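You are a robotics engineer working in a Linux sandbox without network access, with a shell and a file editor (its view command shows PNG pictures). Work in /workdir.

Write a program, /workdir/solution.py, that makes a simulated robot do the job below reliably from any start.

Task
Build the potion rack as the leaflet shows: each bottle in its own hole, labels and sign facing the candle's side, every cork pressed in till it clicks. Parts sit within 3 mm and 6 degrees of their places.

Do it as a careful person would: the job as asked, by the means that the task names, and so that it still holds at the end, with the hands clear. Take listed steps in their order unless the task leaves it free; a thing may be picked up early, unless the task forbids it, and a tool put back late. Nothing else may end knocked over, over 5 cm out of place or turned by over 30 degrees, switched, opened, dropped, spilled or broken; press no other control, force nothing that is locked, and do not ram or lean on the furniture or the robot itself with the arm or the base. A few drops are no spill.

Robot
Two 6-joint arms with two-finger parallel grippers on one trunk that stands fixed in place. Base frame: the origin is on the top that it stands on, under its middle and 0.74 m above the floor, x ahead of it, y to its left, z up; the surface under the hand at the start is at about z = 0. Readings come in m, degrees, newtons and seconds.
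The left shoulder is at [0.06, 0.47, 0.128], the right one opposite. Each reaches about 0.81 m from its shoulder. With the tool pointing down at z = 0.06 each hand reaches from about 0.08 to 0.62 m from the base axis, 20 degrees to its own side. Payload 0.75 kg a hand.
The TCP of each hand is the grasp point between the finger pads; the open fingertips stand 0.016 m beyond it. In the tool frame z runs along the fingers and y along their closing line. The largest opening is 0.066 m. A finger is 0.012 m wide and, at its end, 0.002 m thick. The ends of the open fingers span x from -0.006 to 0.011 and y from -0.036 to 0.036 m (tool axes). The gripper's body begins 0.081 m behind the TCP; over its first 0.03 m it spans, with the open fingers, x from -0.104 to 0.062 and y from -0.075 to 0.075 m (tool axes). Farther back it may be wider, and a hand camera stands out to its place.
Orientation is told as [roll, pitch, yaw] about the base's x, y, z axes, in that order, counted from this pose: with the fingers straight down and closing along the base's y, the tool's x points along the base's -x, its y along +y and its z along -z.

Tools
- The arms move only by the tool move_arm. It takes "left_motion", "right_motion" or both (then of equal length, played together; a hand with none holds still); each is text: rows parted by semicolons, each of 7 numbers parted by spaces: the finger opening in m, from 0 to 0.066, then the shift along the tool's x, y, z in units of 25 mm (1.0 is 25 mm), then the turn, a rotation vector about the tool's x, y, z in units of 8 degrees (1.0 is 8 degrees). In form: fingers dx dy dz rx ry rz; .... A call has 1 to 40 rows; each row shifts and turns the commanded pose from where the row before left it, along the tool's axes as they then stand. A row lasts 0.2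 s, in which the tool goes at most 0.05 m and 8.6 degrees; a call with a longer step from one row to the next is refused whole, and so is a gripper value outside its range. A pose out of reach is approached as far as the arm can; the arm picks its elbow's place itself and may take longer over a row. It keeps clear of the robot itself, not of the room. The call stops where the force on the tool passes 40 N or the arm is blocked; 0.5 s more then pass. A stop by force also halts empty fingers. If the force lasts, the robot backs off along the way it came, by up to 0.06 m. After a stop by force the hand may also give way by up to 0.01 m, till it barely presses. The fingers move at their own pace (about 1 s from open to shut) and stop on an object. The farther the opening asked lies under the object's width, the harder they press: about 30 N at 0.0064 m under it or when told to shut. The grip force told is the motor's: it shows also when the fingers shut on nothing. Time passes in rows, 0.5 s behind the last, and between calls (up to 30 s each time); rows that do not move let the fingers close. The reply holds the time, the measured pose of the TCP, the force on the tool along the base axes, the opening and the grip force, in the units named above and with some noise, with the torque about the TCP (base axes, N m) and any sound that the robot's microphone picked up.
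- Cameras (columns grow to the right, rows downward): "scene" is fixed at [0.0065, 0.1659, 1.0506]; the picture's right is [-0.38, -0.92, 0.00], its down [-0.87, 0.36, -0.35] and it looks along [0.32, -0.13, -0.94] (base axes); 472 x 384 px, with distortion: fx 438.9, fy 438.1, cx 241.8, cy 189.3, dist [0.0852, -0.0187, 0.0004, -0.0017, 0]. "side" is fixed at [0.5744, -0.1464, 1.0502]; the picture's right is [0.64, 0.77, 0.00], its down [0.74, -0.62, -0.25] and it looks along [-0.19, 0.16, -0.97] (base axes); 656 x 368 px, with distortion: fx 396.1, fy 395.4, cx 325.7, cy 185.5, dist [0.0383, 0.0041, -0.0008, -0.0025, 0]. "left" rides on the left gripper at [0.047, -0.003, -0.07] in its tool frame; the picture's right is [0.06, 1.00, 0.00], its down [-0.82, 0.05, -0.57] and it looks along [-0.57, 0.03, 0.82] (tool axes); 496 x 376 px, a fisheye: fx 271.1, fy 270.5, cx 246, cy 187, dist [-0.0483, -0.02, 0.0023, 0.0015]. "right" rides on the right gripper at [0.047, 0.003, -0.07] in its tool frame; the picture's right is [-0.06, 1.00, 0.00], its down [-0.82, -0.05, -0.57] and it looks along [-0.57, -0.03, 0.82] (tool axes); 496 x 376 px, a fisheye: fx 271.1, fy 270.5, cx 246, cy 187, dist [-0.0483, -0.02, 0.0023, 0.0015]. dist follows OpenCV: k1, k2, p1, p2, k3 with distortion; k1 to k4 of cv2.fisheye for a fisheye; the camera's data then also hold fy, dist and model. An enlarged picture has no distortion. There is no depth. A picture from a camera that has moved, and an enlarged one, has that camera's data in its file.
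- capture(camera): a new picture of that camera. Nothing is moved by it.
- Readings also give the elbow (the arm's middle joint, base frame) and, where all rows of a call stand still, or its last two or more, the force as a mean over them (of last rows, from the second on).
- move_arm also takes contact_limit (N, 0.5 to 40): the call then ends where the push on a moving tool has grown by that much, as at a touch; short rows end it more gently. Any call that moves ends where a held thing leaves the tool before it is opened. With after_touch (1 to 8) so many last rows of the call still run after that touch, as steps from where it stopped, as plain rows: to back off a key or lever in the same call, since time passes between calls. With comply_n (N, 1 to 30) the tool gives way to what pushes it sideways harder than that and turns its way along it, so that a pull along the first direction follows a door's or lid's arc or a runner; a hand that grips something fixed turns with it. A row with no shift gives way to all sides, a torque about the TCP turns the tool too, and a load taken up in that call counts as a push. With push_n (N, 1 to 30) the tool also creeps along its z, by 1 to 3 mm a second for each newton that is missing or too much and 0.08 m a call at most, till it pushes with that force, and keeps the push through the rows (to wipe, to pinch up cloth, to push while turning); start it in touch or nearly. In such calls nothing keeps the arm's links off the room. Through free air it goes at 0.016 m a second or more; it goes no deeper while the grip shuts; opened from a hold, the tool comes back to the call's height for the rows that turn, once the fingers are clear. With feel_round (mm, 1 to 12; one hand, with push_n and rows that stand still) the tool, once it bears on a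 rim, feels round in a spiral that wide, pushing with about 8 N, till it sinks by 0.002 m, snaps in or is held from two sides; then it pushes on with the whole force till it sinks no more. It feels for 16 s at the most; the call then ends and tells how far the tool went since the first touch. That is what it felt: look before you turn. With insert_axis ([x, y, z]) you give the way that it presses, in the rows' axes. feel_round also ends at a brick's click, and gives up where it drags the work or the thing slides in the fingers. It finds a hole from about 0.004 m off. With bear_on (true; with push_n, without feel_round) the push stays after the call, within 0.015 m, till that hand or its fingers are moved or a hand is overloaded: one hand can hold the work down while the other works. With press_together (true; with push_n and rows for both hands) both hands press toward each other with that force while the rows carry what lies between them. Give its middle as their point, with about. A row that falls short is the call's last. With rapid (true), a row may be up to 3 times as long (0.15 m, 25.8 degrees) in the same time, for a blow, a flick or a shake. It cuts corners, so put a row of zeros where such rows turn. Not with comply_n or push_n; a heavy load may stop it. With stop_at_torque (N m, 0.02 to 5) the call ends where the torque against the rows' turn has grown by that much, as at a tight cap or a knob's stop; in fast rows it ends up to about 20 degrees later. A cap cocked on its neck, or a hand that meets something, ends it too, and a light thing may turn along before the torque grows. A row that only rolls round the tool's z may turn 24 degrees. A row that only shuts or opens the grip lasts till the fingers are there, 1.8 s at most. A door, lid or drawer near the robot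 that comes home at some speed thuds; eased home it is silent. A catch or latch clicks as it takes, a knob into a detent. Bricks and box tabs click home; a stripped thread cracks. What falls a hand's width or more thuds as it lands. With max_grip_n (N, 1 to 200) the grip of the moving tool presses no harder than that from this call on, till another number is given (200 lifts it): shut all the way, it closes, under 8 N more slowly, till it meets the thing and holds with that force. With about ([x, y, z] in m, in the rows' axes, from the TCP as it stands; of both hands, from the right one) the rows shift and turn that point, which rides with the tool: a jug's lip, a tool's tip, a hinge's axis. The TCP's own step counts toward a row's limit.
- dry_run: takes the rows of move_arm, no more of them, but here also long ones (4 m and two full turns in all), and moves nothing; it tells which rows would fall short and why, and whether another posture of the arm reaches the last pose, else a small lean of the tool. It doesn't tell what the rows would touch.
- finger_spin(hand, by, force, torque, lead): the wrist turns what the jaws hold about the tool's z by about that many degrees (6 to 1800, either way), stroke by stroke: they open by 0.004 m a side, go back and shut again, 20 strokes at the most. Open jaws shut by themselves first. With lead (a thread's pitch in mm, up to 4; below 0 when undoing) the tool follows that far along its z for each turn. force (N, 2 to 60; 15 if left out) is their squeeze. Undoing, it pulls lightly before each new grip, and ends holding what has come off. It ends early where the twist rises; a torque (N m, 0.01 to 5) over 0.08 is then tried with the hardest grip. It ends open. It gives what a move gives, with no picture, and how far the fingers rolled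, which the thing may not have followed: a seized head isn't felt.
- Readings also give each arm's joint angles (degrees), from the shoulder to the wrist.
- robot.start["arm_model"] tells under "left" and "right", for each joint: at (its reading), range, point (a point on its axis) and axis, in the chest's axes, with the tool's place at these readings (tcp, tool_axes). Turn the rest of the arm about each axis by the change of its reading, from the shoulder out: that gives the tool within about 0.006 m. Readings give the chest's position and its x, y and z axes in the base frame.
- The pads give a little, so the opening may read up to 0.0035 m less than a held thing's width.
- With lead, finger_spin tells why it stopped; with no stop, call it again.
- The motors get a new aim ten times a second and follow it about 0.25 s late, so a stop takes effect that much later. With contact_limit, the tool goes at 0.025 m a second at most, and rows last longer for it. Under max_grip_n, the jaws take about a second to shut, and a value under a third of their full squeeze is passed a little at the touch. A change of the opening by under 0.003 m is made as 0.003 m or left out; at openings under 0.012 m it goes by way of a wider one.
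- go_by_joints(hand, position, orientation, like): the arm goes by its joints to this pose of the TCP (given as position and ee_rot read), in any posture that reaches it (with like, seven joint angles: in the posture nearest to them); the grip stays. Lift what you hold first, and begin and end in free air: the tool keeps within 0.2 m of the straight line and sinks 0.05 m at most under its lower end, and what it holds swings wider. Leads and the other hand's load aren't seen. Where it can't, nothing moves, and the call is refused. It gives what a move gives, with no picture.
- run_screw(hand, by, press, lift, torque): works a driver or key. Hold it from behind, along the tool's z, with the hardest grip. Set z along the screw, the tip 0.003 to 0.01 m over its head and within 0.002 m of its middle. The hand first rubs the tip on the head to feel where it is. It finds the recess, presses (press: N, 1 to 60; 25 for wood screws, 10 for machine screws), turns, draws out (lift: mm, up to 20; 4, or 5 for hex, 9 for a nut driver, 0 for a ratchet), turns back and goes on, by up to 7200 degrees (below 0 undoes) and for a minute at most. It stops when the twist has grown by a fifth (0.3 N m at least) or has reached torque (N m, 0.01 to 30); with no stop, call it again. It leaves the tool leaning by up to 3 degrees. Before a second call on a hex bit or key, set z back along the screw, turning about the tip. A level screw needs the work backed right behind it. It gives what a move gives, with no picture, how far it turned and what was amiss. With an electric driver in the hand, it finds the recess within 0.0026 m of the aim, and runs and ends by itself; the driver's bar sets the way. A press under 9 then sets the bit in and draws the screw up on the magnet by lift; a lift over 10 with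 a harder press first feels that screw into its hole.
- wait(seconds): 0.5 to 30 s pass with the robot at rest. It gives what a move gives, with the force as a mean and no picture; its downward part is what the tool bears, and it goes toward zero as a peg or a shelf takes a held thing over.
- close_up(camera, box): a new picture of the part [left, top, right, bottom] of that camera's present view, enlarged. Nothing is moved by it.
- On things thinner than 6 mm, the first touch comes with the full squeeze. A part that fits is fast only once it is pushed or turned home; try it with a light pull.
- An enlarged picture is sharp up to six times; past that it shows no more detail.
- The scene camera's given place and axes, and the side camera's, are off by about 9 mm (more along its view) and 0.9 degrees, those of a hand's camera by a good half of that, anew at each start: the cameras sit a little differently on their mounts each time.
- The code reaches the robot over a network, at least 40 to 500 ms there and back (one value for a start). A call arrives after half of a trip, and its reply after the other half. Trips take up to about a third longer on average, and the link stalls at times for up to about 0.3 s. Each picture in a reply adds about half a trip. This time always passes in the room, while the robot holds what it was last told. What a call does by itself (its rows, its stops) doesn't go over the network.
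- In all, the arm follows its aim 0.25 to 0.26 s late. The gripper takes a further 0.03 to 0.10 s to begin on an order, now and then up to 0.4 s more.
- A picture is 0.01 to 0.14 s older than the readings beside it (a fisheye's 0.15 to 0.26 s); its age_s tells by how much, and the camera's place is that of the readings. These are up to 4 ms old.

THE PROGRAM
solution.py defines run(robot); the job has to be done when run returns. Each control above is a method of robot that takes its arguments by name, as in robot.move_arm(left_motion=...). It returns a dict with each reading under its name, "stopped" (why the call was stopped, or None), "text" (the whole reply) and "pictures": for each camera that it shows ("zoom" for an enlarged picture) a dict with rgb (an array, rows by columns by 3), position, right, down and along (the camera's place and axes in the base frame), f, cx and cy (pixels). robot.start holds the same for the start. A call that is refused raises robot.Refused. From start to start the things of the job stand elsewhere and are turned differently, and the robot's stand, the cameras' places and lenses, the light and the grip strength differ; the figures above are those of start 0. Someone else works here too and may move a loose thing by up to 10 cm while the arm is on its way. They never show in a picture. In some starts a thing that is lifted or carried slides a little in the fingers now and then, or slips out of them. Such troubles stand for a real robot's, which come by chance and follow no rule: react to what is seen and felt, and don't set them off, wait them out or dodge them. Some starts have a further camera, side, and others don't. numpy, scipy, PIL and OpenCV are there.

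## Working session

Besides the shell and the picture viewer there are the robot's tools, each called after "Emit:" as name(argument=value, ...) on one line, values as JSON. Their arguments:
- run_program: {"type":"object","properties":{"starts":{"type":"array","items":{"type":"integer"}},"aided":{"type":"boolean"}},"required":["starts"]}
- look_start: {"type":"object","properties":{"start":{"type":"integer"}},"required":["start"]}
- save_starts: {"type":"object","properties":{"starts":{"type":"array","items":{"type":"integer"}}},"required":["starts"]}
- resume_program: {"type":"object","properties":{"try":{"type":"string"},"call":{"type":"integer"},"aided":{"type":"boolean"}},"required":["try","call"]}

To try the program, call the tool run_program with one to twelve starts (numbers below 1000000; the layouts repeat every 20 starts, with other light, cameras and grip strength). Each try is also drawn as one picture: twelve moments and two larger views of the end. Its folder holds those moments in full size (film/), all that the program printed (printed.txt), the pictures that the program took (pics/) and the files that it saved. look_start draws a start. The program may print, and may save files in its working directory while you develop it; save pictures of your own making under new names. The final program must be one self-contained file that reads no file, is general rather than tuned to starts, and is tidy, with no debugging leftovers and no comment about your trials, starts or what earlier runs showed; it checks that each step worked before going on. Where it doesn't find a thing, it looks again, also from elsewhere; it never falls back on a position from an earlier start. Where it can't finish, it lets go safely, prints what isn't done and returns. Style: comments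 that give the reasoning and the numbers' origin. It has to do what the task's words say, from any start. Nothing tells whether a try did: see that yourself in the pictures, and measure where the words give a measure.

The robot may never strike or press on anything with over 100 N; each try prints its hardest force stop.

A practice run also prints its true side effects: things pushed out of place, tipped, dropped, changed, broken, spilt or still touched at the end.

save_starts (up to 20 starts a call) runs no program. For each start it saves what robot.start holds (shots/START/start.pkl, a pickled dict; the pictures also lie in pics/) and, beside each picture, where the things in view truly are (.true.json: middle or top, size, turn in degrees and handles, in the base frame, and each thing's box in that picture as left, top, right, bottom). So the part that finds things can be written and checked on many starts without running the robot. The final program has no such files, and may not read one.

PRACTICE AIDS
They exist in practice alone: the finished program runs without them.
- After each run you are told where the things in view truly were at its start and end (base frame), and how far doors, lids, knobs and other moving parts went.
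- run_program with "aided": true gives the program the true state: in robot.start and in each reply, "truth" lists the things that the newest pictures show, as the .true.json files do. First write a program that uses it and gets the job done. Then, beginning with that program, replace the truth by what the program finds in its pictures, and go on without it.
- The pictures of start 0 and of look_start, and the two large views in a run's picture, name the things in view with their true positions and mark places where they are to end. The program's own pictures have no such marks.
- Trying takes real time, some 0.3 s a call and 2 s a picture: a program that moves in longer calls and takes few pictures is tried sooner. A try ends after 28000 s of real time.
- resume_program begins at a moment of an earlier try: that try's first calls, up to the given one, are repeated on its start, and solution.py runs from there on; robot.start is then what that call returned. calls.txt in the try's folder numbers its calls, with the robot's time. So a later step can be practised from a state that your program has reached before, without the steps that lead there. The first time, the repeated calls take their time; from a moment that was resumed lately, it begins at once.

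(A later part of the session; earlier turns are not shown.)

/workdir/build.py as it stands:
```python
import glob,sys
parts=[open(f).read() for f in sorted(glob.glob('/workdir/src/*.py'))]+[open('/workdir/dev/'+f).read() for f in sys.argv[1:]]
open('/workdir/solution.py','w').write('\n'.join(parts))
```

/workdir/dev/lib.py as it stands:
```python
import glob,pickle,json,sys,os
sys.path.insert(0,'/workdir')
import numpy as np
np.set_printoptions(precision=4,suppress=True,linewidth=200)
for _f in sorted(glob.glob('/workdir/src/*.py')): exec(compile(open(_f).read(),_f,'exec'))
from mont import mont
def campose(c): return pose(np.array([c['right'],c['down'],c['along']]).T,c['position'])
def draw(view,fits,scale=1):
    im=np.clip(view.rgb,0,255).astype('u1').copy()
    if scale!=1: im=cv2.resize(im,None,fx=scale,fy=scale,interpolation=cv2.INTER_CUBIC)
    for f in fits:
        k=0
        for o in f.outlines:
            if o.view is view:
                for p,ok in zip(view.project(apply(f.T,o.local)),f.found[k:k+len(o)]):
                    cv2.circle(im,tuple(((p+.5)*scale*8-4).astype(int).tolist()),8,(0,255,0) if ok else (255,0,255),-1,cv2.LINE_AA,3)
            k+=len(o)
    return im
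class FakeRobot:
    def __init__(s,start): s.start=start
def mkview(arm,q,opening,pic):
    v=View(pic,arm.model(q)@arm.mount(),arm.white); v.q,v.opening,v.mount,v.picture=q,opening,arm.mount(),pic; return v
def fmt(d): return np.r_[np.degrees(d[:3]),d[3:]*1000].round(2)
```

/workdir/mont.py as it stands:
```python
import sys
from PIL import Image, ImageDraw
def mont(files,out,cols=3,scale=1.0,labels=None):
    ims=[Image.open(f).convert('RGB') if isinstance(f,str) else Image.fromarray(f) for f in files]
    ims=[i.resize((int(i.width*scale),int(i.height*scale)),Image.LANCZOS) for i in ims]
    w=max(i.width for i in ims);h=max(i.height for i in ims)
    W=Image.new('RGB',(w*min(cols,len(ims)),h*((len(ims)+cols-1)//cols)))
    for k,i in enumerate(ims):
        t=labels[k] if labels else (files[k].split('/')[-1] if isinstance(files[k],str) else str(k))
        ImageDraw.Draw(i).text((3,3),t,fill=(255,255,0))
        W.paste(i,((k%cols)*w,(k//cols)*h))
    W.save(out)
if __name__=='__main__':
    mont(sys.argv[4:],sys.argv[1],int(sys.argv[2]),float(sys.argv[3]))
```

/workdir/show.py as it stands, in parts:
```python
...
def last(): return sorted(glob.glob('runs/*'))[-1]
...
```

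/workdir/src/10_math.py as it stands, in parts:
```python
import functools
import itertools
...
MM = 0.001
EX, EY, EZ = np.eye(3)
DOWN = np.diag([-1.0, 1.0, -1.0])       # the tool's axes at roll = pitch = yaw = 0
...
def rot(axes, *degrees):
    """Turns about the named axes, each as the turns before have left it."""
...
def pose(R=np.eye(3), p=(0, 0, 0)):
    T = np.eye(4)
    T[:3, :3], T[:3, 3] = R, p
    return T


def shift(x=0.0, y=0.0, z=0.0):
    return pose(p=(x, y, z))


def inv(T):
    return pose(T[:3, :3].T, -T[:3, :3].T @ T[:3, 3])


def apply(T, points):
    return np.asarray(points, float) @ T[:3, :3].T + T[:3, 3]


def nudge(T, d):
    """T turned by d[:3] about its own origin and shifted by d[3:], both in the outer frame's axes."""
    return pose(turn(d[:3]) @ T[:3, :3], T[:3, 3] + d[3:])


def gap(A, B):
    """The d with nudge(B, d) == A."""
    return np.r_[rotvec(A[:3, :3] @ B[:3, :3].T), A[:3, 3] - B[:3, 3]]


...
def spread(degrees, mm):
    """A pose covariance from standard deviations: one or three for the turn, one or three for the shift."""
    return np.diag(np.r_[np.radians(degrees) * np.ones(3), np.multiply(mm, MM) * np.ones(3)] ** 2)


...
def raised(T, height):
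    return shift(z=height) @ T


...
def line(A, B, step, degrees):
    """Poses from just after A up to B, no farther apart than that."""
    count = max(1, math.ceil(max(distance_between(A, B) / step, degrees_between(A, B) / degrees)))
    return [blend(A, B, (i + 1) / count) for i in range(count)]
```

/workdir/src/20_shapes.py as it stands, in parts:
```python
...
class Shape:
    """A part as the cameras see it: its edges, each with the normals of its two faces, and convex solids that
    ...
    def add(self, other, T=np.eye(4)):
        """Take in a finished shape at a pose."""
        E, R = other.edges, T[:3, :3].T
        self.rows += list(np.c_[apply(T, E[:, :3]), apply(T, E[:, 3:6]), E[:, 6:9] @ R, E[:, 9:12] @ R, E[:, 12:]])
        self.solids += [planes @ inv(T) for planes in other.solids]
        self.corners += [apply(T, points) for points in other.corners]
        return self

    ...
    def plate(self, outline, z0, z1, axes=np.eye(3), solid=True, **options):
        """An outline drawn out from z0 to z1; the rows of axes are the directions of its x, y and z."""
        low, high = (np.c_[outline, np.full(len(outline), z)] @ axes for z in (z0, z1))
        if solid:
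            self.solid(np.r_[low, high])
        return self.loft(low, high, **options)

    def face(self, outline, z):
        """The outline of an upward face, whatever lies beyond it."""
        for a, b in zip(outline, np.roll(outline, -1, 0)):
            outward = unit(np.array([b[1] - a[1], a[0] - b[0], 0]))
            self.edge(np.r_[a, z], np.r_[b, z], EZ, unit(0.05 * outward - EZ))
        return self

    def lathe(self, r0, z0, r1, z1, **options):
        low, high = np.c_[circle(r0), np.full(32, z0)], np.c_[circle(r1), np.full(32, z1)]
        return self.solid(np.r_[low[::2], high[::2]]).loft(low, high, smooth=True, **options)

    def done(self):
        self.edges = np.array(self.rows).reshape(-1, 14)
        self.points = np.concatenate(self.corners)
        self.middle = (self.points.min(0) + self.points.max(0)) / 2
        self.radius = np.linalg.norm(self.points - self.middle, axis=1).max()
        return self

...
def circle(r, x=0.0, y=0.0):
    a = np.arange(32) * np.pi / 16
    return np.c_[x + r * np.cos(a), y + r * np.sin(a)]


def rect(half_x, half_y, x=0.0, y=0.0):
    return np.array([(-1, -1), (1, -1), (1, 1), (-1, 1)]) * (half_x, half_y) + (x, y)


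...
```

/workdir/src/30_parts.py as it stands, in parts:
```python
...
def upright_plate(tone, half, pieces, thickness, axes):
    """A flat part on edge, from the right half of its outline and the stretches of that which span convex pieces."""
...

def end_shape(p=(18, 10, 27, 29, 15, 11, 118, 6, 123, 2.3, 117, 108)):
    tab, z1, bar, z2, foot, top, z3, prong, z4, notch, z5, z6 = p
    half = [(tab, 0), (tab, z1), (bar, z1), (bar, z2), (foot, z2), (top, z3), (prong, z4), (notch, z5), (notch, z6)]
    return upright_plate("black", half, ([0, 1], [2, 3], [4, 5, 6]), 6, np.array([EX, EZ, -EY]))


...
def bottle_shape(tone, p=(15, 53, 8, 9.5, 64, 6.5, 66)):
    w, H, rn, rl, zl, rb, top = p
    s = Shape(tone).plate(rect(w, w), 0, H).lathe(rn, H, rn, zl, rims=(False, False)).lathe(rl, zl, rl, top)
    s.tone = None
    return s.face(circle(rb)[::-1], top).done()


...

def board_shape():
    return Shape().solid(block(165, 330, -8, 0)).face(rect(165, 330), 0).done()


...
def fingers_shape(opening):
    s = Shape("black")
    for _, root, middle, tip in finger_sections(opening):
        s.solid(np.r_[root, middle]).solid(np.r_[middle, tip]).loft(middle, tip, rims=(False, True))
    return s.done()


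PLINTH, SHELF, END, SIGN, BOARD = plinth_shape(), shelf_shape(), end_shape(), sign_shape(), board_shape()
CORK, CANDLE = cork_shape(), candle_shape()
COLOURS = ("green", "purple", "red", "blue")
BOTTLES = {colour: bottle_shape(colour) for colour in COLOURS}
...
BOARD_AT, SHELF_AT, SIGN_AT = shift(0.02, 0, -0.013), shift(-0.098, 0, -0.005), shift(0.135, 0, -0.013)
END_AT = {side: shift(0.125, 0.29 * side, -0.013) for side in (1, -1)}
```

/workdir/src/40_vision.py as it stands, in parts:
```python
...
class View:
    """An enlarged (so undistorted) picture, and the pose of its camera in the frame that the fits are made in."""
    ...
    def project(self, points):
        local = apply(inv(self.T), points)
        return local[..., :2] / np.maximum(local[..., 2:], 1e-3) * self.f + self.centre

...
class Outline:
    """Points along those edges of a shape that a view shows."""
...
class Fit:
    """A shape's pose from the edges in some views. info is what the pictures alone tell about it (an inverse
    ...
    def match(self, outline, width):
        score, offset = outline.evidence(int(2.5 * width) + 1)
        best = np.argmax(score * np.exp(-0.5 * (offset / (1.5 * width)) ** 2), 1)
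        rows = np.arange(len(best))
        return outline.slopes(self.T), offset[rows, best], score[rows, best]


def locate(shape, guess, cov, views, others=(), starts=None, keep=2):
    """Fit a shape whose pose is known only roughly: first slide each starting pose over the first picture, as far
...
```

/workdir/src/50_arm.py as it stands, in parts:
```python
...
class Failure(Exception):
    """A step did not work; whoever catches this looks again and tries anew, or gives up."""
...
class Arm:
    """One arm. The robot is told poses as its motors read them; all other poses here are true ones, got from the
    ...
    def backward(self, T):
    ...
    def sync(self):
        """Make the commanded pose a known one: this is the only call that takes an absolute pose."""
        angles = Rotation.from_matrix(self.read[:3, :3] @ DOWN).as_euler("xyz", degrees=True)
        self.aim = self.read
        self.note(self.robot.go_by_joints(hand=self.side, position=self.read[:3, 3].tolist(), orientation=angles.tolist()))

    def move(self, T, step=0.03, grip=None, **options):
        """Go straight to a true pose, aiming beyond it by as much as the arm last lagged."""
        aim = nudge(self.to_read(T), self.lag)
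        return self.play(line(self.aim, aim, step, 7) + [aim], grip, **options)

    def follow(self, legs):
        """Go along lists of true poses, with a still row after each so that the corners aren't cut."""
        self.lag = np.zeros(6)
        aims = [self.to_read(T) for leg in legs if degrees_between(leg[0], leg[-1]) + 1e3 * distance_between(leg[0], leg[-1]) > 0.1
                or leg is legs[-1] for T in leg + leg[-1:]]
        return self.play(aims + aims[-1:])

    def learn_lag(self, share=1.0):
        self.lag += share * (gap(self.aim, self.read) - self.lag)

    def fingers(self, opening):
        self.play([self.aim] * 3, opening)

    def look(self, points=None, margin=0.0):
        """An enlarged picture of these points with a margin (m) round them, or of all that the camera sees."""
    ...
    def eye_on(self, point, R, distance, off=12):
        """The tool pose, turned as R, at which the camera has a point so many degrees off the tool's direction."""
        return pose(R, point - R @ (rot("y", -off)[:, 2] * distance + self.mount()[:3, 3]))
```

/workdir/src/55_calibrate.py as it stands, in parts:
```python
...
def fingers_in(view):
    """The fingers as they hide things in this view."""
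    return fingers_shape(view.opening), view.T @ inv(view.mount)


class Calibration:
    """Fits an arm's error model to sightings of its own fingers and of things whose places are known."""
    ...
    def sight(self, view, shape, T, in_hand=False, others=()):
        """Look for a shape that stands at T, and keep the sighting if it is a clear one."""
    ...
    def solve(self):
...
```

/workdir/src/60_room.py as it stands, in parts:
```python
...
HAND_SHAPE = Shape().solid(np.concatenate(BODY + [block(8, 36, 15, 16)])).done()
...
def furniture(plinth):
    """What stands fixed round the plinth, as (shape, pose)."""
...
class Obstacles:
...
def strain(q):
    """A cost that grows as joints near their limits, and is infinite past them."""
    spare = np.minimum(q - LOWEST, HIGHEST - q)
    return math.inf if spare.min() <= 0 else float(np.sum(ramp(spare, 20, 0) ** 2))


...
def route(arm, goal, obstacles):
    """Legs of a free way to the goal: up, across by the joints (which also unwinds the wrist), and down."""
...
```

View /workdir/pics/m.png

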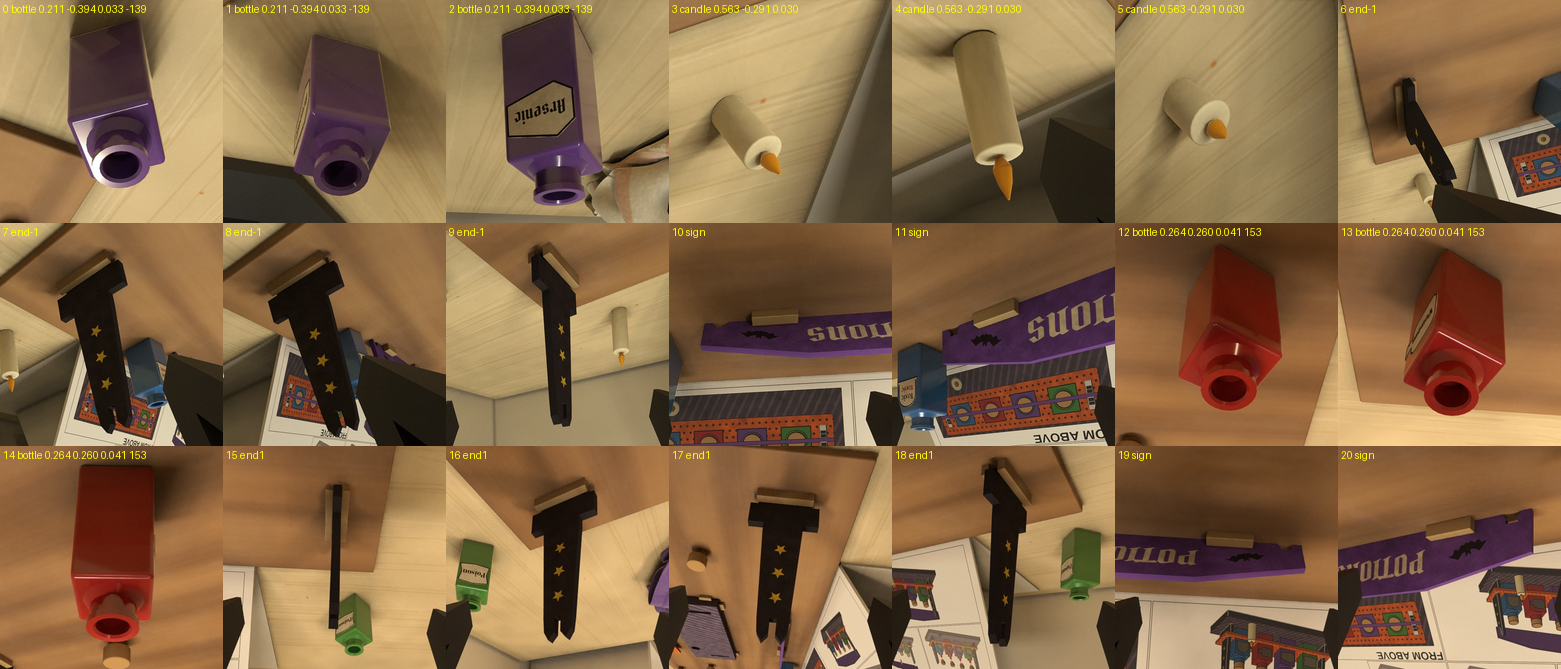

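```bash
cd /workdir && cat > dev/meas.py <<'E'
from lib import *
def measure(build,p,sd,items,names,cov=spread(.5,3),widths=(6,4,3,2,1.5,1,1,1),rimonly=False):
    """items: (view, T, others)"""
    p=np.array(p,float); p0=p.copy(); n=len(p); Ts=[locate(build(p),T,cov*2,[v],o).T for v,T,o in items]; Pi=np.linalg.inv(cov)
    for wd in widths:
        sh=build(p); pert=[build(p+np.eye(n)[k]*.01).edges for k in range(n)]; N=np.diag(1/np.array(sd)**2); b=-N@(p-p0); back=[]; Fs=[]
        for (v,T0,oth),T in zip(items,Ts):
            F=Fit.__new__(Fit); F.T=T; o=Outline(v,sh,T,oth,count=500); J,off,w=F.match(o,wd); Jp=[]
            for E in pert:
                E=E[o.index]; Jp.append(((v.project(apply(T,E[:,:3]+o.t[:,None]*(E[:,3:6]-E[:,:3])))-o.pixels)*o.normal).sum(1)/.01)
            J=np.c_[J,np.array(Jp).T]; ww=w/(1+(off/wd)**2)*(o.rim if rimonly else 1); A=J.T@(J*ww[:,None]); g=J.T@(ww*off)
            A[:6,:6]+=Pi; g[:6]-=Pi@gap(T,T0); Ai=np.linalg.inv(A[:6,:6]); N+=A[6:,6:]-A[6:,:6]@Ai@A[:6,6:]; b+=g[6:]-A[6:,:6]@Ai@g[:6]; back.append((Ai,A[:6,6:],g[:6]))
            F.outlines=[o]; F.found=(w>.2)&(abs(off)<1.5); Fs.append(F)
        d=np.linalg.solve(N,b); p=p+d; Ts=[nudge(T,Ai@(g-B@d)) for T,(Ai,B,g) in zip(Ts,back)]
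    s=np.sqrt(np.diag(np.linalg.inv(N)))
    print(' '.join('%s=%.2f(%.2f)'%a for a in zip(names.split(),p,s)))
    for F,T,it in zip(Fs,Ts,items): print('   found %.2f'%F.found.mean(),fmt(gap(T,it[1])))
    return [draw(it[0],[F]) for it,F in zip(items,Fs)]
E
cat > dev/m2.py <<'E'
from meas import *
D=pickle.load(open('runs/011_start0/log.pkl','rb'))['views']; P=shift(.335,-.015,.021)
def it(i,T,extra=[]):
    s,tag,C,op,pic,mount=D[i]; v=View(pic,C); v.mount=mount; v.opening=op; return v,T,[fingers_in(v)]+extra
ims=[]
Tp=pose(rot('z',-139),(.211,-.394,0)); Tr=pose(rot('z',153),(.264,.26,.008))
ims+=measure(lambda p:bottle_shape(None,p),(15, 53, 8, 9.5, 64, 6.5, 66),[.3,2,1,1,1,1,.1],[it(i,Tp) for i in(0,1,2)]+[it(i,Tr) for i in(12,13,14)],'w H rn rl zl rb top')[2::3]
ims+=measure(candle_shape,(8, 46, 1.0, 2.8, 51, 60),[.2,2,1,1,1,.3],[it(i,shift(.563,-.291,0)) for i in(3,4,5)],'r H r0 rf zf top',spread([.5,.5,.01],3))[1:2]
H=[(furniture(P)[1])]
ims+=measure(end_shape,(18, 10, 27, 29, 15, 11, 118, 6, 123, 2.3, 117, 108),[.1,2,.1,2,1,1,2,1,.3,1,2,2],[it(i,P@END_AT[-1],H) for i in(7,8,9)]+[it(i,P@END_AT[1],H) for i in(15,16,17,18)],'tab z1 bar z2 foot top z3 prong z4 notch z5 z6')[4:6]
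ims+=measure(sign_shape,(92, 93.5, 1.5, 6, 100.5, 102, 108, 24, 43, 38),[1,1,1,1,1,1,.1,1,2,.5],[it(i,P@SIGN_AT,H) for i in(10,11,19,20)],'a b z0 z1 c d e z2 f z3')[3:]
mont(ims,'pics/m.png',3,1)
E
python dev/m2.py
```

```text
w=14.75(0.03) H=52.81(0.08) rn=8.81(0.03) rl=9.91(0.03) zl=63.95(0.10) rb=6.32(0.03) top=66.00(0.10)
   found 0.75 [ 0.3  -0.01  0.15  0.2  -3.02  2.42]
   found 0.77 [-0.96  0.45  0.72 -0.62 -1.8   2.86]
   found 0.76 [ 0.01 -0.52 -0.82 -0.88  0.08  1.98]
   found 0.59 [ 0.1   0.81  1.56  0.93  0.04 -2.8 ]
   found 0.62 [-0.16  0.3   1.16 -4.22 -1.07 -0.1 ]
   found 0.71 [ 0.79  1.13  0.27  0.92 -1.09 -1.84]
r=7.88(0.04) H=44.58(0.23) r0=1.76(0.07) rf=2.96(0.05) zf=50.17(0.32) top=60.26(0.26)
   found 0.85 [-0.09 -0.84  0.    1.51 -3.69 -1.7 ]
   found 0.69 [-0.87 -0.09 -0.    0.95 -5.12  1.79]
   found 0.77 [-0.11 -0.79  0.    0.97 -4.32 -0.13]
tab=18.00(0.10) z1=9.13(0.43) bar=27.01(0.07) z2=27.13(0.38) foot=15.42(0.05) top=10.37(0.05) z3=116.89(0.31) prong=6.44(0.07) z4=123.13(0.28) notch=2.40(0.05) z5=118.12(0.33) z6=107.15(0.31)
   found 0.94 [-0.19 -0.39 -0.08  1.92 -4.33  1.83]
   found 0.87 [-0.11 -0.33 -0.39  2.   -5.38  0.81]
   found 0.90 [ 0.07 -0.41 -0.11  1.08 -0.41  3.31]
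   found 0.97 [-0.34  0.21 -0.17 -1.59 -1.54 -0.98]
   found 0.93 [-0.32  0.23  0.05 -2.44  0.6   0.2 ]
   found 0.73 [-0.   -0.19  0.09 -2.64 -4.03  0.17]
   found 0.86 [-0.01 -0.07  0.08 -0.37 -1.47 -0.47]
a=91.80(0.19) b=93.61(0.17) z0=2.93(0.27) z1=5.88(0.10) c=100.55(0.15) d=102.32(0.22) e=108.01(0.10) z2=23.82(0.16) f=40.51(0.40) z3=37.72(0.23)
   found 0.96 [-0.09 -0.33 -0.16 -0.2  -1.32  1.27]
   found 0.95 [ 0.19 -0.46 -0.28 -1.17 -1.38  3.97]
   found 0.96 [ 0.09  0.04 -0.03 -0.62 -0.71  1.92]
   found 0.89 [ 0.12 -0.11 -0.11 -1.08  0.06 -0.09]
```

View /workdir/pics/m.png

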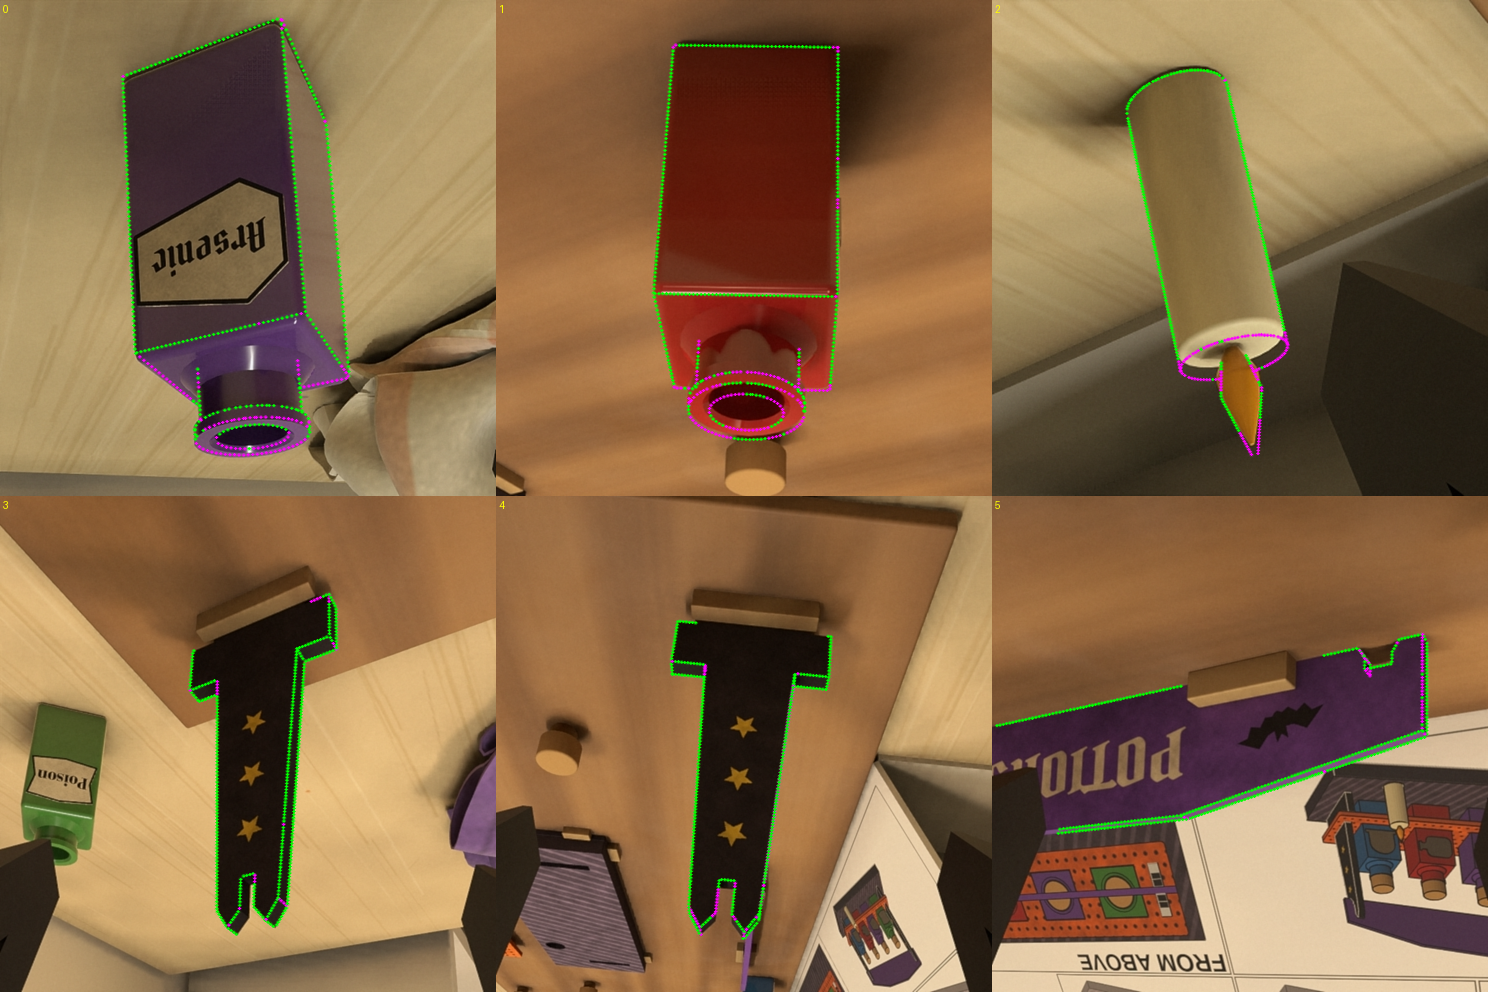

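```bash
cd /workdir && sed -i '/^ims+=measure(end_shape/d;/^ims+=measure(sign_shape/d' dev/m2.py && sed -i 's/(15, 53, 8, 9.5, 64, 6.5, 66),\[.3,2,1,1,1,1,.1\]/(14.8, 52.5, 8.5, 9.9, 62.5, 6.4, 65),[.02,2,1,1,1,1,2]/; s/(8, 46, 1.0, 2.8, 51, 60),\[.2,2,1,1,1,.3\]/(8, 42.5, 1.5, 3, 49, 59),[.02,2,1,1,1,2]/' dev/m2.py && python dev/m2.py
```

```text
w=14.79(0.02) H=53.01(0.10) rn=8.88(0.03) rl=10.05(0.02) zl=63.98(0.12) rb=6.48(0.03) top=66.29(0.11)
   found 0.74 [ 0.37 -0.51 -0.7   0.41 -2.4   1.5 ]
   found 0.79 [-0.95  0.49  0.77 -0.81 -2.11  2.22]
   found 0.87 [-0.77 -0.92 -0.83 -0.46 -0.82  2.01]
   found 0.70 [-0.35 -0.31  1.72  1.35 -0.11 -3.3 ]
   found 0.65 [-0.1   0.05  1.45 -4.74 -1.02 -1.1 ]
   found 0.82 [-0.25 -0.74  0.15  1.99 -1.73 -2.69]
r=8.00(0.02) H=43.27(0.15) r0=0.56(0.06) rf=3.46(0.04) zf=49.28(0.19) top=59.92(0.24)
   found 0.96 [-0.66  0.22  0.    1.43 -3.57 -1.51]
   found 0.96 [ 0.14 -0.5   0.    2.23 -2.17 -0.11]
   found 0.92 [-0.37  0.02 -0.    1.35 -4.17 -0.84]
```

View /workdir/pics/m.png

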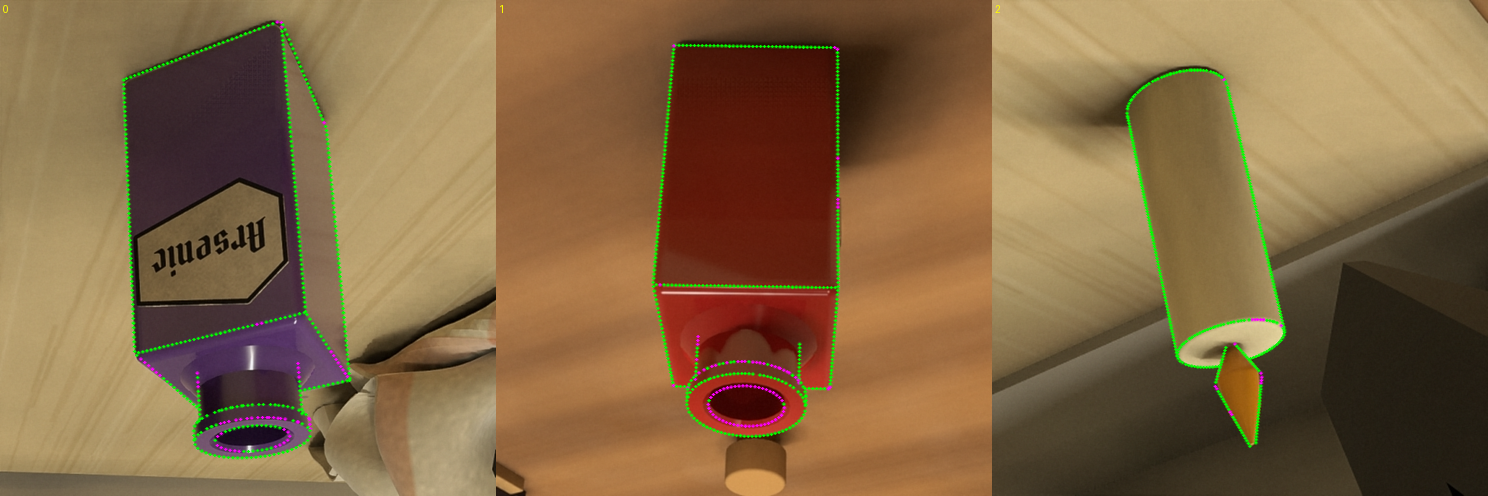

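```bash
cd /workdir && python - <<'E'
s=open('src/30_parts.py').read()
a=s.index('def end_shape'); b=s.index('def board_shape')
s=s[:a]+'''def end_shape():
    half = [(18, 0), (18, 9), (27, 9), (27, 27), (15.3, 27), (10.4, 117), (6.4, 123), (2.4, 118), (2.4, 107)]
    return upright_plate("black", half, ([0, 1], [2, 3], [4, 5, 6]), 6, np.array([EX, EZ, -EY]))


def sign_shape():
    half = [(91.7, 0), (93.5, 2.5), (93.5, 6), (100.5, 6), (100.5, 2.5), (102.3, 0), (108, 0), (108, 24), (41, 38)]
    return upright_plate("purple", half, ([0, 2], [2, 6, 7, 8]), 4, np.array([EY, EZ, EX]))


def bottle_shape(tone):
    """The 30 mm body has rounded edges, so its outline is that of a slightly smaller box."""
    s = Shape(tone).plate(rect(14.8, 14.8), 0.2, 53).lathe(8.7, 53, 8.7, 63.8, rims=(False, False)).lathe(10, 63.8, 10, 66)
    s.tone = None
    return s.face(circle(6.4)[::-1], 66).done()


def cork_shape():
    return Shape().lathe(6.2, 0.4, 6.2, 8.1, rims=(True, False)).lathe(9.5, 8.1, 9.5, 18.6).done()


def candle_shape():
    s = Shape().lathe(8, 0.2, 8, 43.3)
    return s.lathe(0.8, 43.3, 3.3, 49.3, rims=(False, False)).lathe(3.3, 49.3, 0.4, 60, rims=(False, False)).done()


'''+s[b:]
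open('src/30_parts.py','w').write(s)
E
cat > src/62_kinds.py <<'E'

# ------------------------------------------------------------------ parts and ways to hold them

PINCH = np.array([2.5, 0, 11]) * MM     # the middle of the patch that grips, 5 mm behind the fingertips
Grasp = collections.namedtuple("Grasp", "T width cost")        # T is the tool's pose in the part's frame


def grasps(point, yaws, width, cost=0.0, leans=range(-60, 61, 10)):
    """Grasps at a point (mm), closing along the part's y turned by each yaw, and leaning about that line."""
    turns = [rot("zy", yaw, lean) @ DOWN for yaw in yaws for lean in leans]
    return [Grasp(pose(R, np.multiply(point, MM) - R @ PINCH), width * MM, cost) for R in turns]


class Kind:
    """entry is how far above its place a part first meets what takes it; turns lists the yaws at which it is the
    same part."""

    def __init__(self, name, shape, entry, ways, turns=(0,)):
        self.name, self.shape, self.entry, self.grasps = name, shape, entry * MM, ways
        self.turns = [pose(rot("z", yaw)) for yaw in turns]
        self.round = len(turns) > 4
        self.skin = np.unique((np.r_[shape.edges[:, :3], (shape.edges[:, :3] + shape.edges[:, 3:6]) / 2] / 0.004).round(), axis=0) * 0.004


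SIDES, FACES, ALL_ROUND = (0, 180), (90, 270), range(0, 360, 15)
END_KIND = Kind("end", END, 9, grasps((0, 0, 65), SIDES, 6) + grasps((0, 0, 90), SIDES, 6, 1.0))
SHELF_KIND = Kind("shelf", SHELF, 96, grasps((0, 0, 2), SIDES, 15, leans=range(-30, 31, 10)))
SIGN_KIND = Kind("sign", SIGN, 22, grasps((0, 0, 24), FACES, 4))
BOTTLE_KINDS = {colour: Kind("bottle", BOTTLES[colour], 22, grasps((0, 0, 42), SIDES + FACES, 30)) for colour in COLOURS}
CORK_KIND = Kind("cork", CORK, 8, grasps((0, 0, 15), SIDES, 19), ALL_ROUND)
CANDLE_KIND = Kind("candle", CANDLE, 8, grasps((0, 0, 32), SIDES, 16), ALL_ROUND)


class Part:
    def __init__(self, name, kind, T=None):
        self.name, self.kind, self.shape, self.T = name, kind, kind.shape, T
        self.placed = False

    @property
    def middle(self):
        return apply(self.T, self.shape.middle)
E
sed -i 's/^import functools/import collections\nimport functools/' src/10_math.py
cat > src/70_bench.py <<'E'

# ------------------------------------------------------------------ the bench: what stands where

class Bench:
    def __init__(self, robot):
        self.arms = [Arm(robot, "right"), Arm(robot, "left")]
        self.plinth, self.parts, self.fixed = None, [], []

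    def things(self, *but):
        held = [arm.held for arm in self.arms]
        return [(p.shape, p.T) for p in self.parts if p.T is not None and p not in but and p not in held]

    def obstacles(self, arm, *but):
        others = [(HAND_SHAPE, other.T) for other in self.arms if other is not arm]
        return Obstacles(self.fixed + others + self.things(*but))

    def screens(self, arm, view, *but):
        """All that may hide something in this view."""
        held = [(arm.held.shape, arm.T @ arm.hold)] if arm.held is not None and arm.held not in but else []
        return [fingers_in(view)] + held + self.fixed[:2] + self.things(*but)

    def travel(self, arm, goal):
        stopped = arm.follow(route(arm, goal, self.obstacles(arm)))
        if stopped:
            raise Failure(stopped)
E
cat > src/75_hands.py <<'E'

# ------------------------------------------------------------------ picking up

def opening_for(grasp):
    return min(grasp.width + 16 * MM, 0.066)


def posture_cost(arm, T):
    """Prefers a tool that points down, on an arm that is well inside its limits."""
    return strain(arm.backward(T)) + (1 + T[2, 2]) * 6


def pick_cost(arm, T):
    return posture_cost(arm, T) + 0.3 * strain(arm.backward(T @ shift(z=-0.04)))


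def approach(arm, T, away, stops=(18, 7, 2, 0)):
    """Come to T from the side away (a unit vector) in ever shorter legs, each making up for the lag of the last."""
    for distance in stops:
        stopped = arm.move(shift(*away * distance * MM) @ T, step=0.008)
        if stopped:
            raise Failure(stopped)
        arm.learn_lag(0.8)


def check_hold(bench, arm, doubt):
    """Measure how the part sits in the fingers."""
    part = arm.held
    view = arm.look(apply(arm.T @ arm.hold, part.shape.points), 0.004)
    view.T = view.mount
    fit = locate(part.shape, arm.hold, doubt, [view], [fingers_in(view)])
    arm.hold = fit.T
    return fit


def pick(bench, arm, part, grasp):
    T = part.T @ grasp.T
    arm.fingers(opening_for(grasp))
    approach(arm, T, -T[:3, 2])
    arm.fingers(0)
    if abs(arm.opening - grasp.width + 1.5 * MM) > 3.5 * MM:
        raise Failure("the fingers missed the " + part.name)
    arm.held, arm.hold = part, inv(arm.T) @ part.T
    arm.hold[1, 3] -= apply(arm.hold, apply(grasp.T, PINCH))[1]     # the fingers draw the part to their middle
    arm.lag[5] = 0.006
    arm.move(raised(arm.T, 0.045), step=0.008)
E
cat > dev/hooks.py <<'E'
import pickle, os, time
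np.set_printoptions(precision=3,suppress=True,linewidth=200)
def fmt(d): return np.r_[np.degrees(d[:3]),d[3:]*1000].round(2)
class Spy:
    def __init__(s,robot,n=0): s.r=robot; s.n=n; s.start=robot.start; s.Refused=robot.Refused; s.truth={}; s.last=robot.start
    def __getattr__(s,name):
        def call(**k):
            r=getattr(s.r,name)(**k); s.n+=1; s.last=r
            if r.get('stopped'): print('   [%d] STOP %s'%(s.n,r['stopped'][:150]))
            snd=[l for l in r['text'].split('\n') if 'sound' in l or 'heard' in l]
            if snd: print('   [%d]'%s.n,snd)
            return r
        return call
SPY=[None]; FITS=[]
def draw(view,fits,label=''):
    im=np.clip(view.rgb,0,255).astype('u1').copy()
    for f in fits:
        k=0
        for o in f.outlines:
            if o.view is view:
                for p,ok in zip(view.project(apply(f.T,o.local)),f.found[k:k+len(o)]):
                    cv2.circle(im,tuple((p*8).astype(int).tolist()),7,(0,255,0) if ok else (255,0,255),-1,cv2.LINE_AA,3)
            k+=len(o)
    cv2.putText(im,label,(4,16),0,.55,(255,255,0),1,cv2.LINE_AA)
    return im
def snap(fit,label,view=None):
    os.makedirs('ov',exist_ok=True); FITS.append(0)
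    v=view or (fit.outlines[0].view if fit.outlines else None)
    if v is not None: cv2.imwrite('ov/%03d_%s.jpg'%(SPY[0].n,label.replace(' ','_')),draw(v,[fit] if fit else [],'%d %s %.2f'%(SPY[0].n,label,fit.support if fit else 0))[...,::-1])
def truth(name,near=None):
    tr=[t for t in (SPY[0].last.get('truth') or []) if name in t['name']]
    if near is not None: tr=sorted(tr,key=lambda t:np.linalg.norm(np.array(t['centre'])-near))[:1]
    return [(t['centre'],t['yaw'],t['tilt']) for t in tr]
def state_of(b):
    return dict(n=SPY[0].n,plinth=b.plinth,arms=[{k:(v.name if k=='held' and v is not None else v) for k,v in a.__dict__.items() if k not in('robot','calibration')} for a in b.arms],
        parts=[{k:v for k,v in p.__dict__.items() if k not in('kind','shape')} for p in b.parts])
def checkpoint(b,name):
    pickle.dump(state_of(b),open('ck_%s.pkl'%name,'wb')); print('CHECKPOINT',name,'call',SPY[0].n)
def kind_of(name): return BOTTLE_KINDS[name.split()[0]] if 'bottle' in name else [k for k in(END_KIND,SHELF_KIND,SIGN_KIND,CORK_KIND,CANDLE_KIND) if k.name in name][0]
def restore(robot,path):
    S=pickle.load(open(path,'rb')); SPY[0]=robot=Spy(robot,S['n']); b=Bench.__new__(Bench); b.plinth=S['plinth']; b.fixed=furniture(b.plinth); b.parts=[]; b.arms=[]
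    for d in S['parts']: p=Part(d['name'],kind_of(d['name'])); p.__dict__.update(d); b.parts.append(p)
    for d in S['arms']:
        a=Arm.__new__(Arm); a.__dict__.update(d); a.robot=robot; a.held=([p for p in b.parts if p.name==d['held']]+[None])[0]; b.arms.append(a)
    return b
def part(b,name): return [p for p in b.parts if p.name==name][0]
def aided_start(robot):
    SPY[0]=robot=Spy(robot); b=Bench(robot); tr=robot.start['truth']; c=[t for t in tr if 'plinth' in t['name']][0]['centre']; P=b.plinth=shift(c[0],c[1],.021); b.fixed=furniture(P)
    b.parts=[Part('right end',END_KIND,P@END_AT[-1]),Part('left end',END_KIND,P@END_AT[1]),Part('shelf',SHELF_KIND,P@SHELF_AT),Part('sign',SIGN_KIND,P@SIGN_AT)]
    cols=iter(('green','purple','red','blue')); k=0
    for t in tr:
        T=pose(rot('z',t['yaw']+90),t['centre'][:2]+[t['foot_top_z'][0]]) if 'yaw' in t else None
        if 'bottle' in t['name']: c=next(cols); b.parts.append(Part(c+' bottle',BOTTLE_KINDS[c],T))
        if 'cork' in t['name']: k+=1; b.parts.append(Part('cork %d'%k,CORK_KIND,T))
        if 'candle' in t['name']: b.parts.append(Part('candle',CANDLE_KIND,T))
    FIX=Shape().add(PLINTH).add(SHELF,SHELF_AT).add(BOARD,BOARD_AT).add(SIGN,SIGN_AT).add(END,END_AT[1]).add(END,END_AT[-1]).done()
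    for a in b.arms: a.sync(); b.travel(a,a.home)
    for a in b.arms:
        s=a.sign; C=Calibration(a); a.fingers(.03); f=C.sight(a.look(apply(a.T,[[0,0,0.0]]),0.04),fingers_shape(a.opening),np.eye(4),True); a.fingers(.066)
        for x,y,yaw,t,roll,d in((-.035,.06,0,20,-10,.26),(-.035,.06,0,0,-30,.28),(-.035,.06,-60,40,0,.3),(-.035,.06,-90,20,0,.28),(-.035,.06,80,-5,0,.28),(.1,.24,20,10,0,.3),(-.1,.26,-30,0,0,.33)):
            b.travel(a,a.eye_on(apply(P,(x,s*y,0)),rot('zyx',s*yaw,-t,s*roll)@DOWN,d,8)); f=C.sight(a.look(),FIX,P)
        b.travel(a,a.home)
    return b
E
cat > dev/e3.py <<'E'
def run(robot):
    b=aided_start(robot); checkpoint(b,'cal')
    a=b.arms[0]; p=part(b,'right end')
    g=min(p.kind.grasps,key=lambda g:pick_cost(a,p.T@g.T)+g.cost+g.T[0,0]*.1); print(g)
    b.travel(a,p.T@g.T@shift(z=-.07))
    v=a.look(apply(p.T,p.shape.points),.01); f=locate(p.shape,p.T,spread(.5,3),[v],b.screens(a,v,p)); snap(f,'pre'); print('pre',f.support,fmt(gap(f.T,p.T))); p.T=f.T
    pick(b,a,p,g); print('opening',a.opening,a.reply['right_gripper_force'],'hold',fmt(gap(a.hold,inv(g.T))))
    f=check_hold(b,a,spread([1,3,1],[3,1,3])); snap(f,'hold'); print('hold',f.support,fmt(gap(a.hold,inv(g.T))),fmt(np.sqrt(np.diag(f.cov))),truth('end',p.middle))
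    goal=b.plinth@shift(.012,-.097,-.009)
    b.travel(a,raised(goal,.04)@inv(a.hold))
    approach(a,raised(goal,.015)@inv(a.hold),EZ,(10,0))
    f=check_hold(b,a,spread([.5,1,.5],1)); snap(f,'hold'); print('hold',f.support,fmt(gap(a.hold,inv(g.T))),fmt(np.sqrt(np.diag(f.cov))))
    v=a.look([goal[:3,3]],.07); f=locate(PLINTH,b.plinth,spread(.4,2),[v],b.screens(a,v)); snap(f,'plinth'); print('plinth',f.support,fmt(gap(f.T,b.plinth)),fmt(np.sqrt(np.diag(f.cov))))
    print('end rel',fmt(gap(b.plinth@inv(f.T)@a.T@a.hold,goal)),truth('end',goal[:3,3]))
    checkpoint(b,'hover')
    c=b.arms[1]; b.travel(c,c.eye_on(goal[:3,3]+[0,0,.02],rot('zy',-90,-35)@DOWN,.2,15)); snap(None,'observer',c.look([goal[:3,3]+[0,0,.02]],.04))
E
cat > ov.py <<'E'
import sys,glob
from mont import mont
d=sorted(glob.glob('/workdir/runs/%s*'%sys.argv[1]))[-1]
import re
fs=[f for f in sorted(glob.glob(d+'/ov/*.jpg'),key=lambda f:int(f.split('/')[-1].split('_')[0])) if len(sys.argv)<5 or re.search(sys.argv[4],f.split('/')[-1])]
if len(sys.argv)>5: fs=eval('fs[%s]'%sys.argv[5])
print(len(fs)); mont(fs,'/workdir/pics/m.png',int(sys.argv[2]),float(sys.argv[3]),['']*len(fs))
E
python build.py hooks.py e3.py; python -c "import solution"
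```

```text
(no output)
```

Emit:
run_program(starts=[0], aided=true)

```text
start 0: the program ran to its end; ended at 119 s after 57 calls; force stops 0; side effects: po end1 is still touched; picture: runs/012_start0/film.png
truly, at the start (base frame, m): rack end middle [0.46, 0.275, 0.069], turned -90.0 degrees; rack end middle [0.46, -0.305, 0.069], turned -90.0 degrees; holed shelf middle [0.237, -0.015, 0.018], turned -90.0 degrees; potion bottle middle [0.574, 0.299, 0.033], turned -45.0 degrees; potion bottle middle [0.211, -0.394, 0.033], turned -139.0 degrees; potion bottle middle [0.264, 0.26, 0.041], turned 153.0 degrees; potion bottle middle [0.486, -0.163, 0.041], turned -86.0 degrees; potions sign middle [0.47, -0.015, 0.027], turned -90.0 degrees; resin candle middle [0.563, -0.291, 0.03], turned 22.0 degrees; cork stopper middle [0.171, -0.088, 0.01], turned 13.0 degrees; cork stopper middle [0.219, -0.275, 0.018], turned 14.0 degrees; cork stopper middle [0.374, 0.2, 0.018], turned 121.0 degrees; cork stopper middle [0.305, -0.228, 0.018], turned 58.0 degrees; potion rack plinth middle [0.335, -0.015, 0.015], turned -90.0 degrees; potion project board middle [0.355, -0.015, 0.008], turned -90.0 degrees; potion leaflet middle [0.616, -0.015, 0.133], turned -90.0 degrees
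truly, at the end (base frame, m): rack end middle [0.46, 0.275, 0.069], turned -90.0 degrees; rack end middle [0.347, -0.113, 0.086], turned -90.0 degrees; holed shelf middle [0.237, -0.015, 0.018], turned -90.0 degrees; potion bottle middle [0.574, 0.299, 0.033], turned -45.0 degrees; potion bottle middle [0.211, -0.394, 0.033], turned -139.0 degrees; potion bottle middle [0.264, 0.26, 0.041], turned 153.0 degrees; potion bottle middle [0.486, -0.163, 0.041], turned -86.0 degrees; potions sign middle [0.47, -0.015, 0.027], turned -90.0 degrees; resin candle middle [0.563, -0.291, 0.03], turned 22.0 degrees; cork stopper middle [0.171, -0.088, 0.01], turned 13.0 degrees; cork stopper middle [0.219, -0.275, 0.018], turned 14.0 degrees; cork stopper middle [0.374, 0.2, 0.018], turned 121.0 degrees; cork stopper middle [0.305, -0.228, 0.018], turned 58.0 degrees; potion rack plinth middle [0.335, -0.015, 0.015], turned -90.0 degrees; potion project board middle [0.355, -0.015, 0.008], turned -90.0 degrees; potion leaflet middle [0.616, -0.015, 0.133], turned -90.0 degrees
CHECKPOINT cal call 40
Grasp(T=array([[-1.   ,  0.   ,  0.   ,  0.003],
       [ 0.   ,  1.   ,  0.   ,  0.   ],
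       [ 0.   ,  0.   , -1.   ,  0.076],
       [ 0.   ,  0.   ,  0.   ,  1.   ]]), width=0.006, cost=0.0)
pre 0.7613636363636364 [ 0.16 -0.12  0.01  0.21 -1.33 -1.82]
opening 0.005 29.6 hold [ 0.12 -0.17 -0.02 -0.14 -0.13 -0.56]
hold 0.5168539325842697 [-0.57 -0.24 -0.08 -0.51  0.63 -1.07] [0.07 0.19 0.22 0.23 0.16 0.16] [([0.457, -0.306, 0.098], -90.0, 2)]
hold 0.30113636363636365 [-0.3   0.02 -0.1  -0.41  0.35 -0.9 ] [0.12 0.21 0.28 0.3  0.25 0.17]
plinth 0.9580838323353293 [ 0.1   0.01 -0.03 -0.51 -0.44 -0.83] [0.31 0.3  0.09 0.11 0.08 0.38]
end rel [-0.56  0.2   0.19  0.23 -0.75 13.81] [([0.347, -0.112, 0.088], -90.0, 1)]
CHECKPOINT hover call 55
```

```bash
cd /workdir && python ov.py 012 3 1
```

```text
5
```

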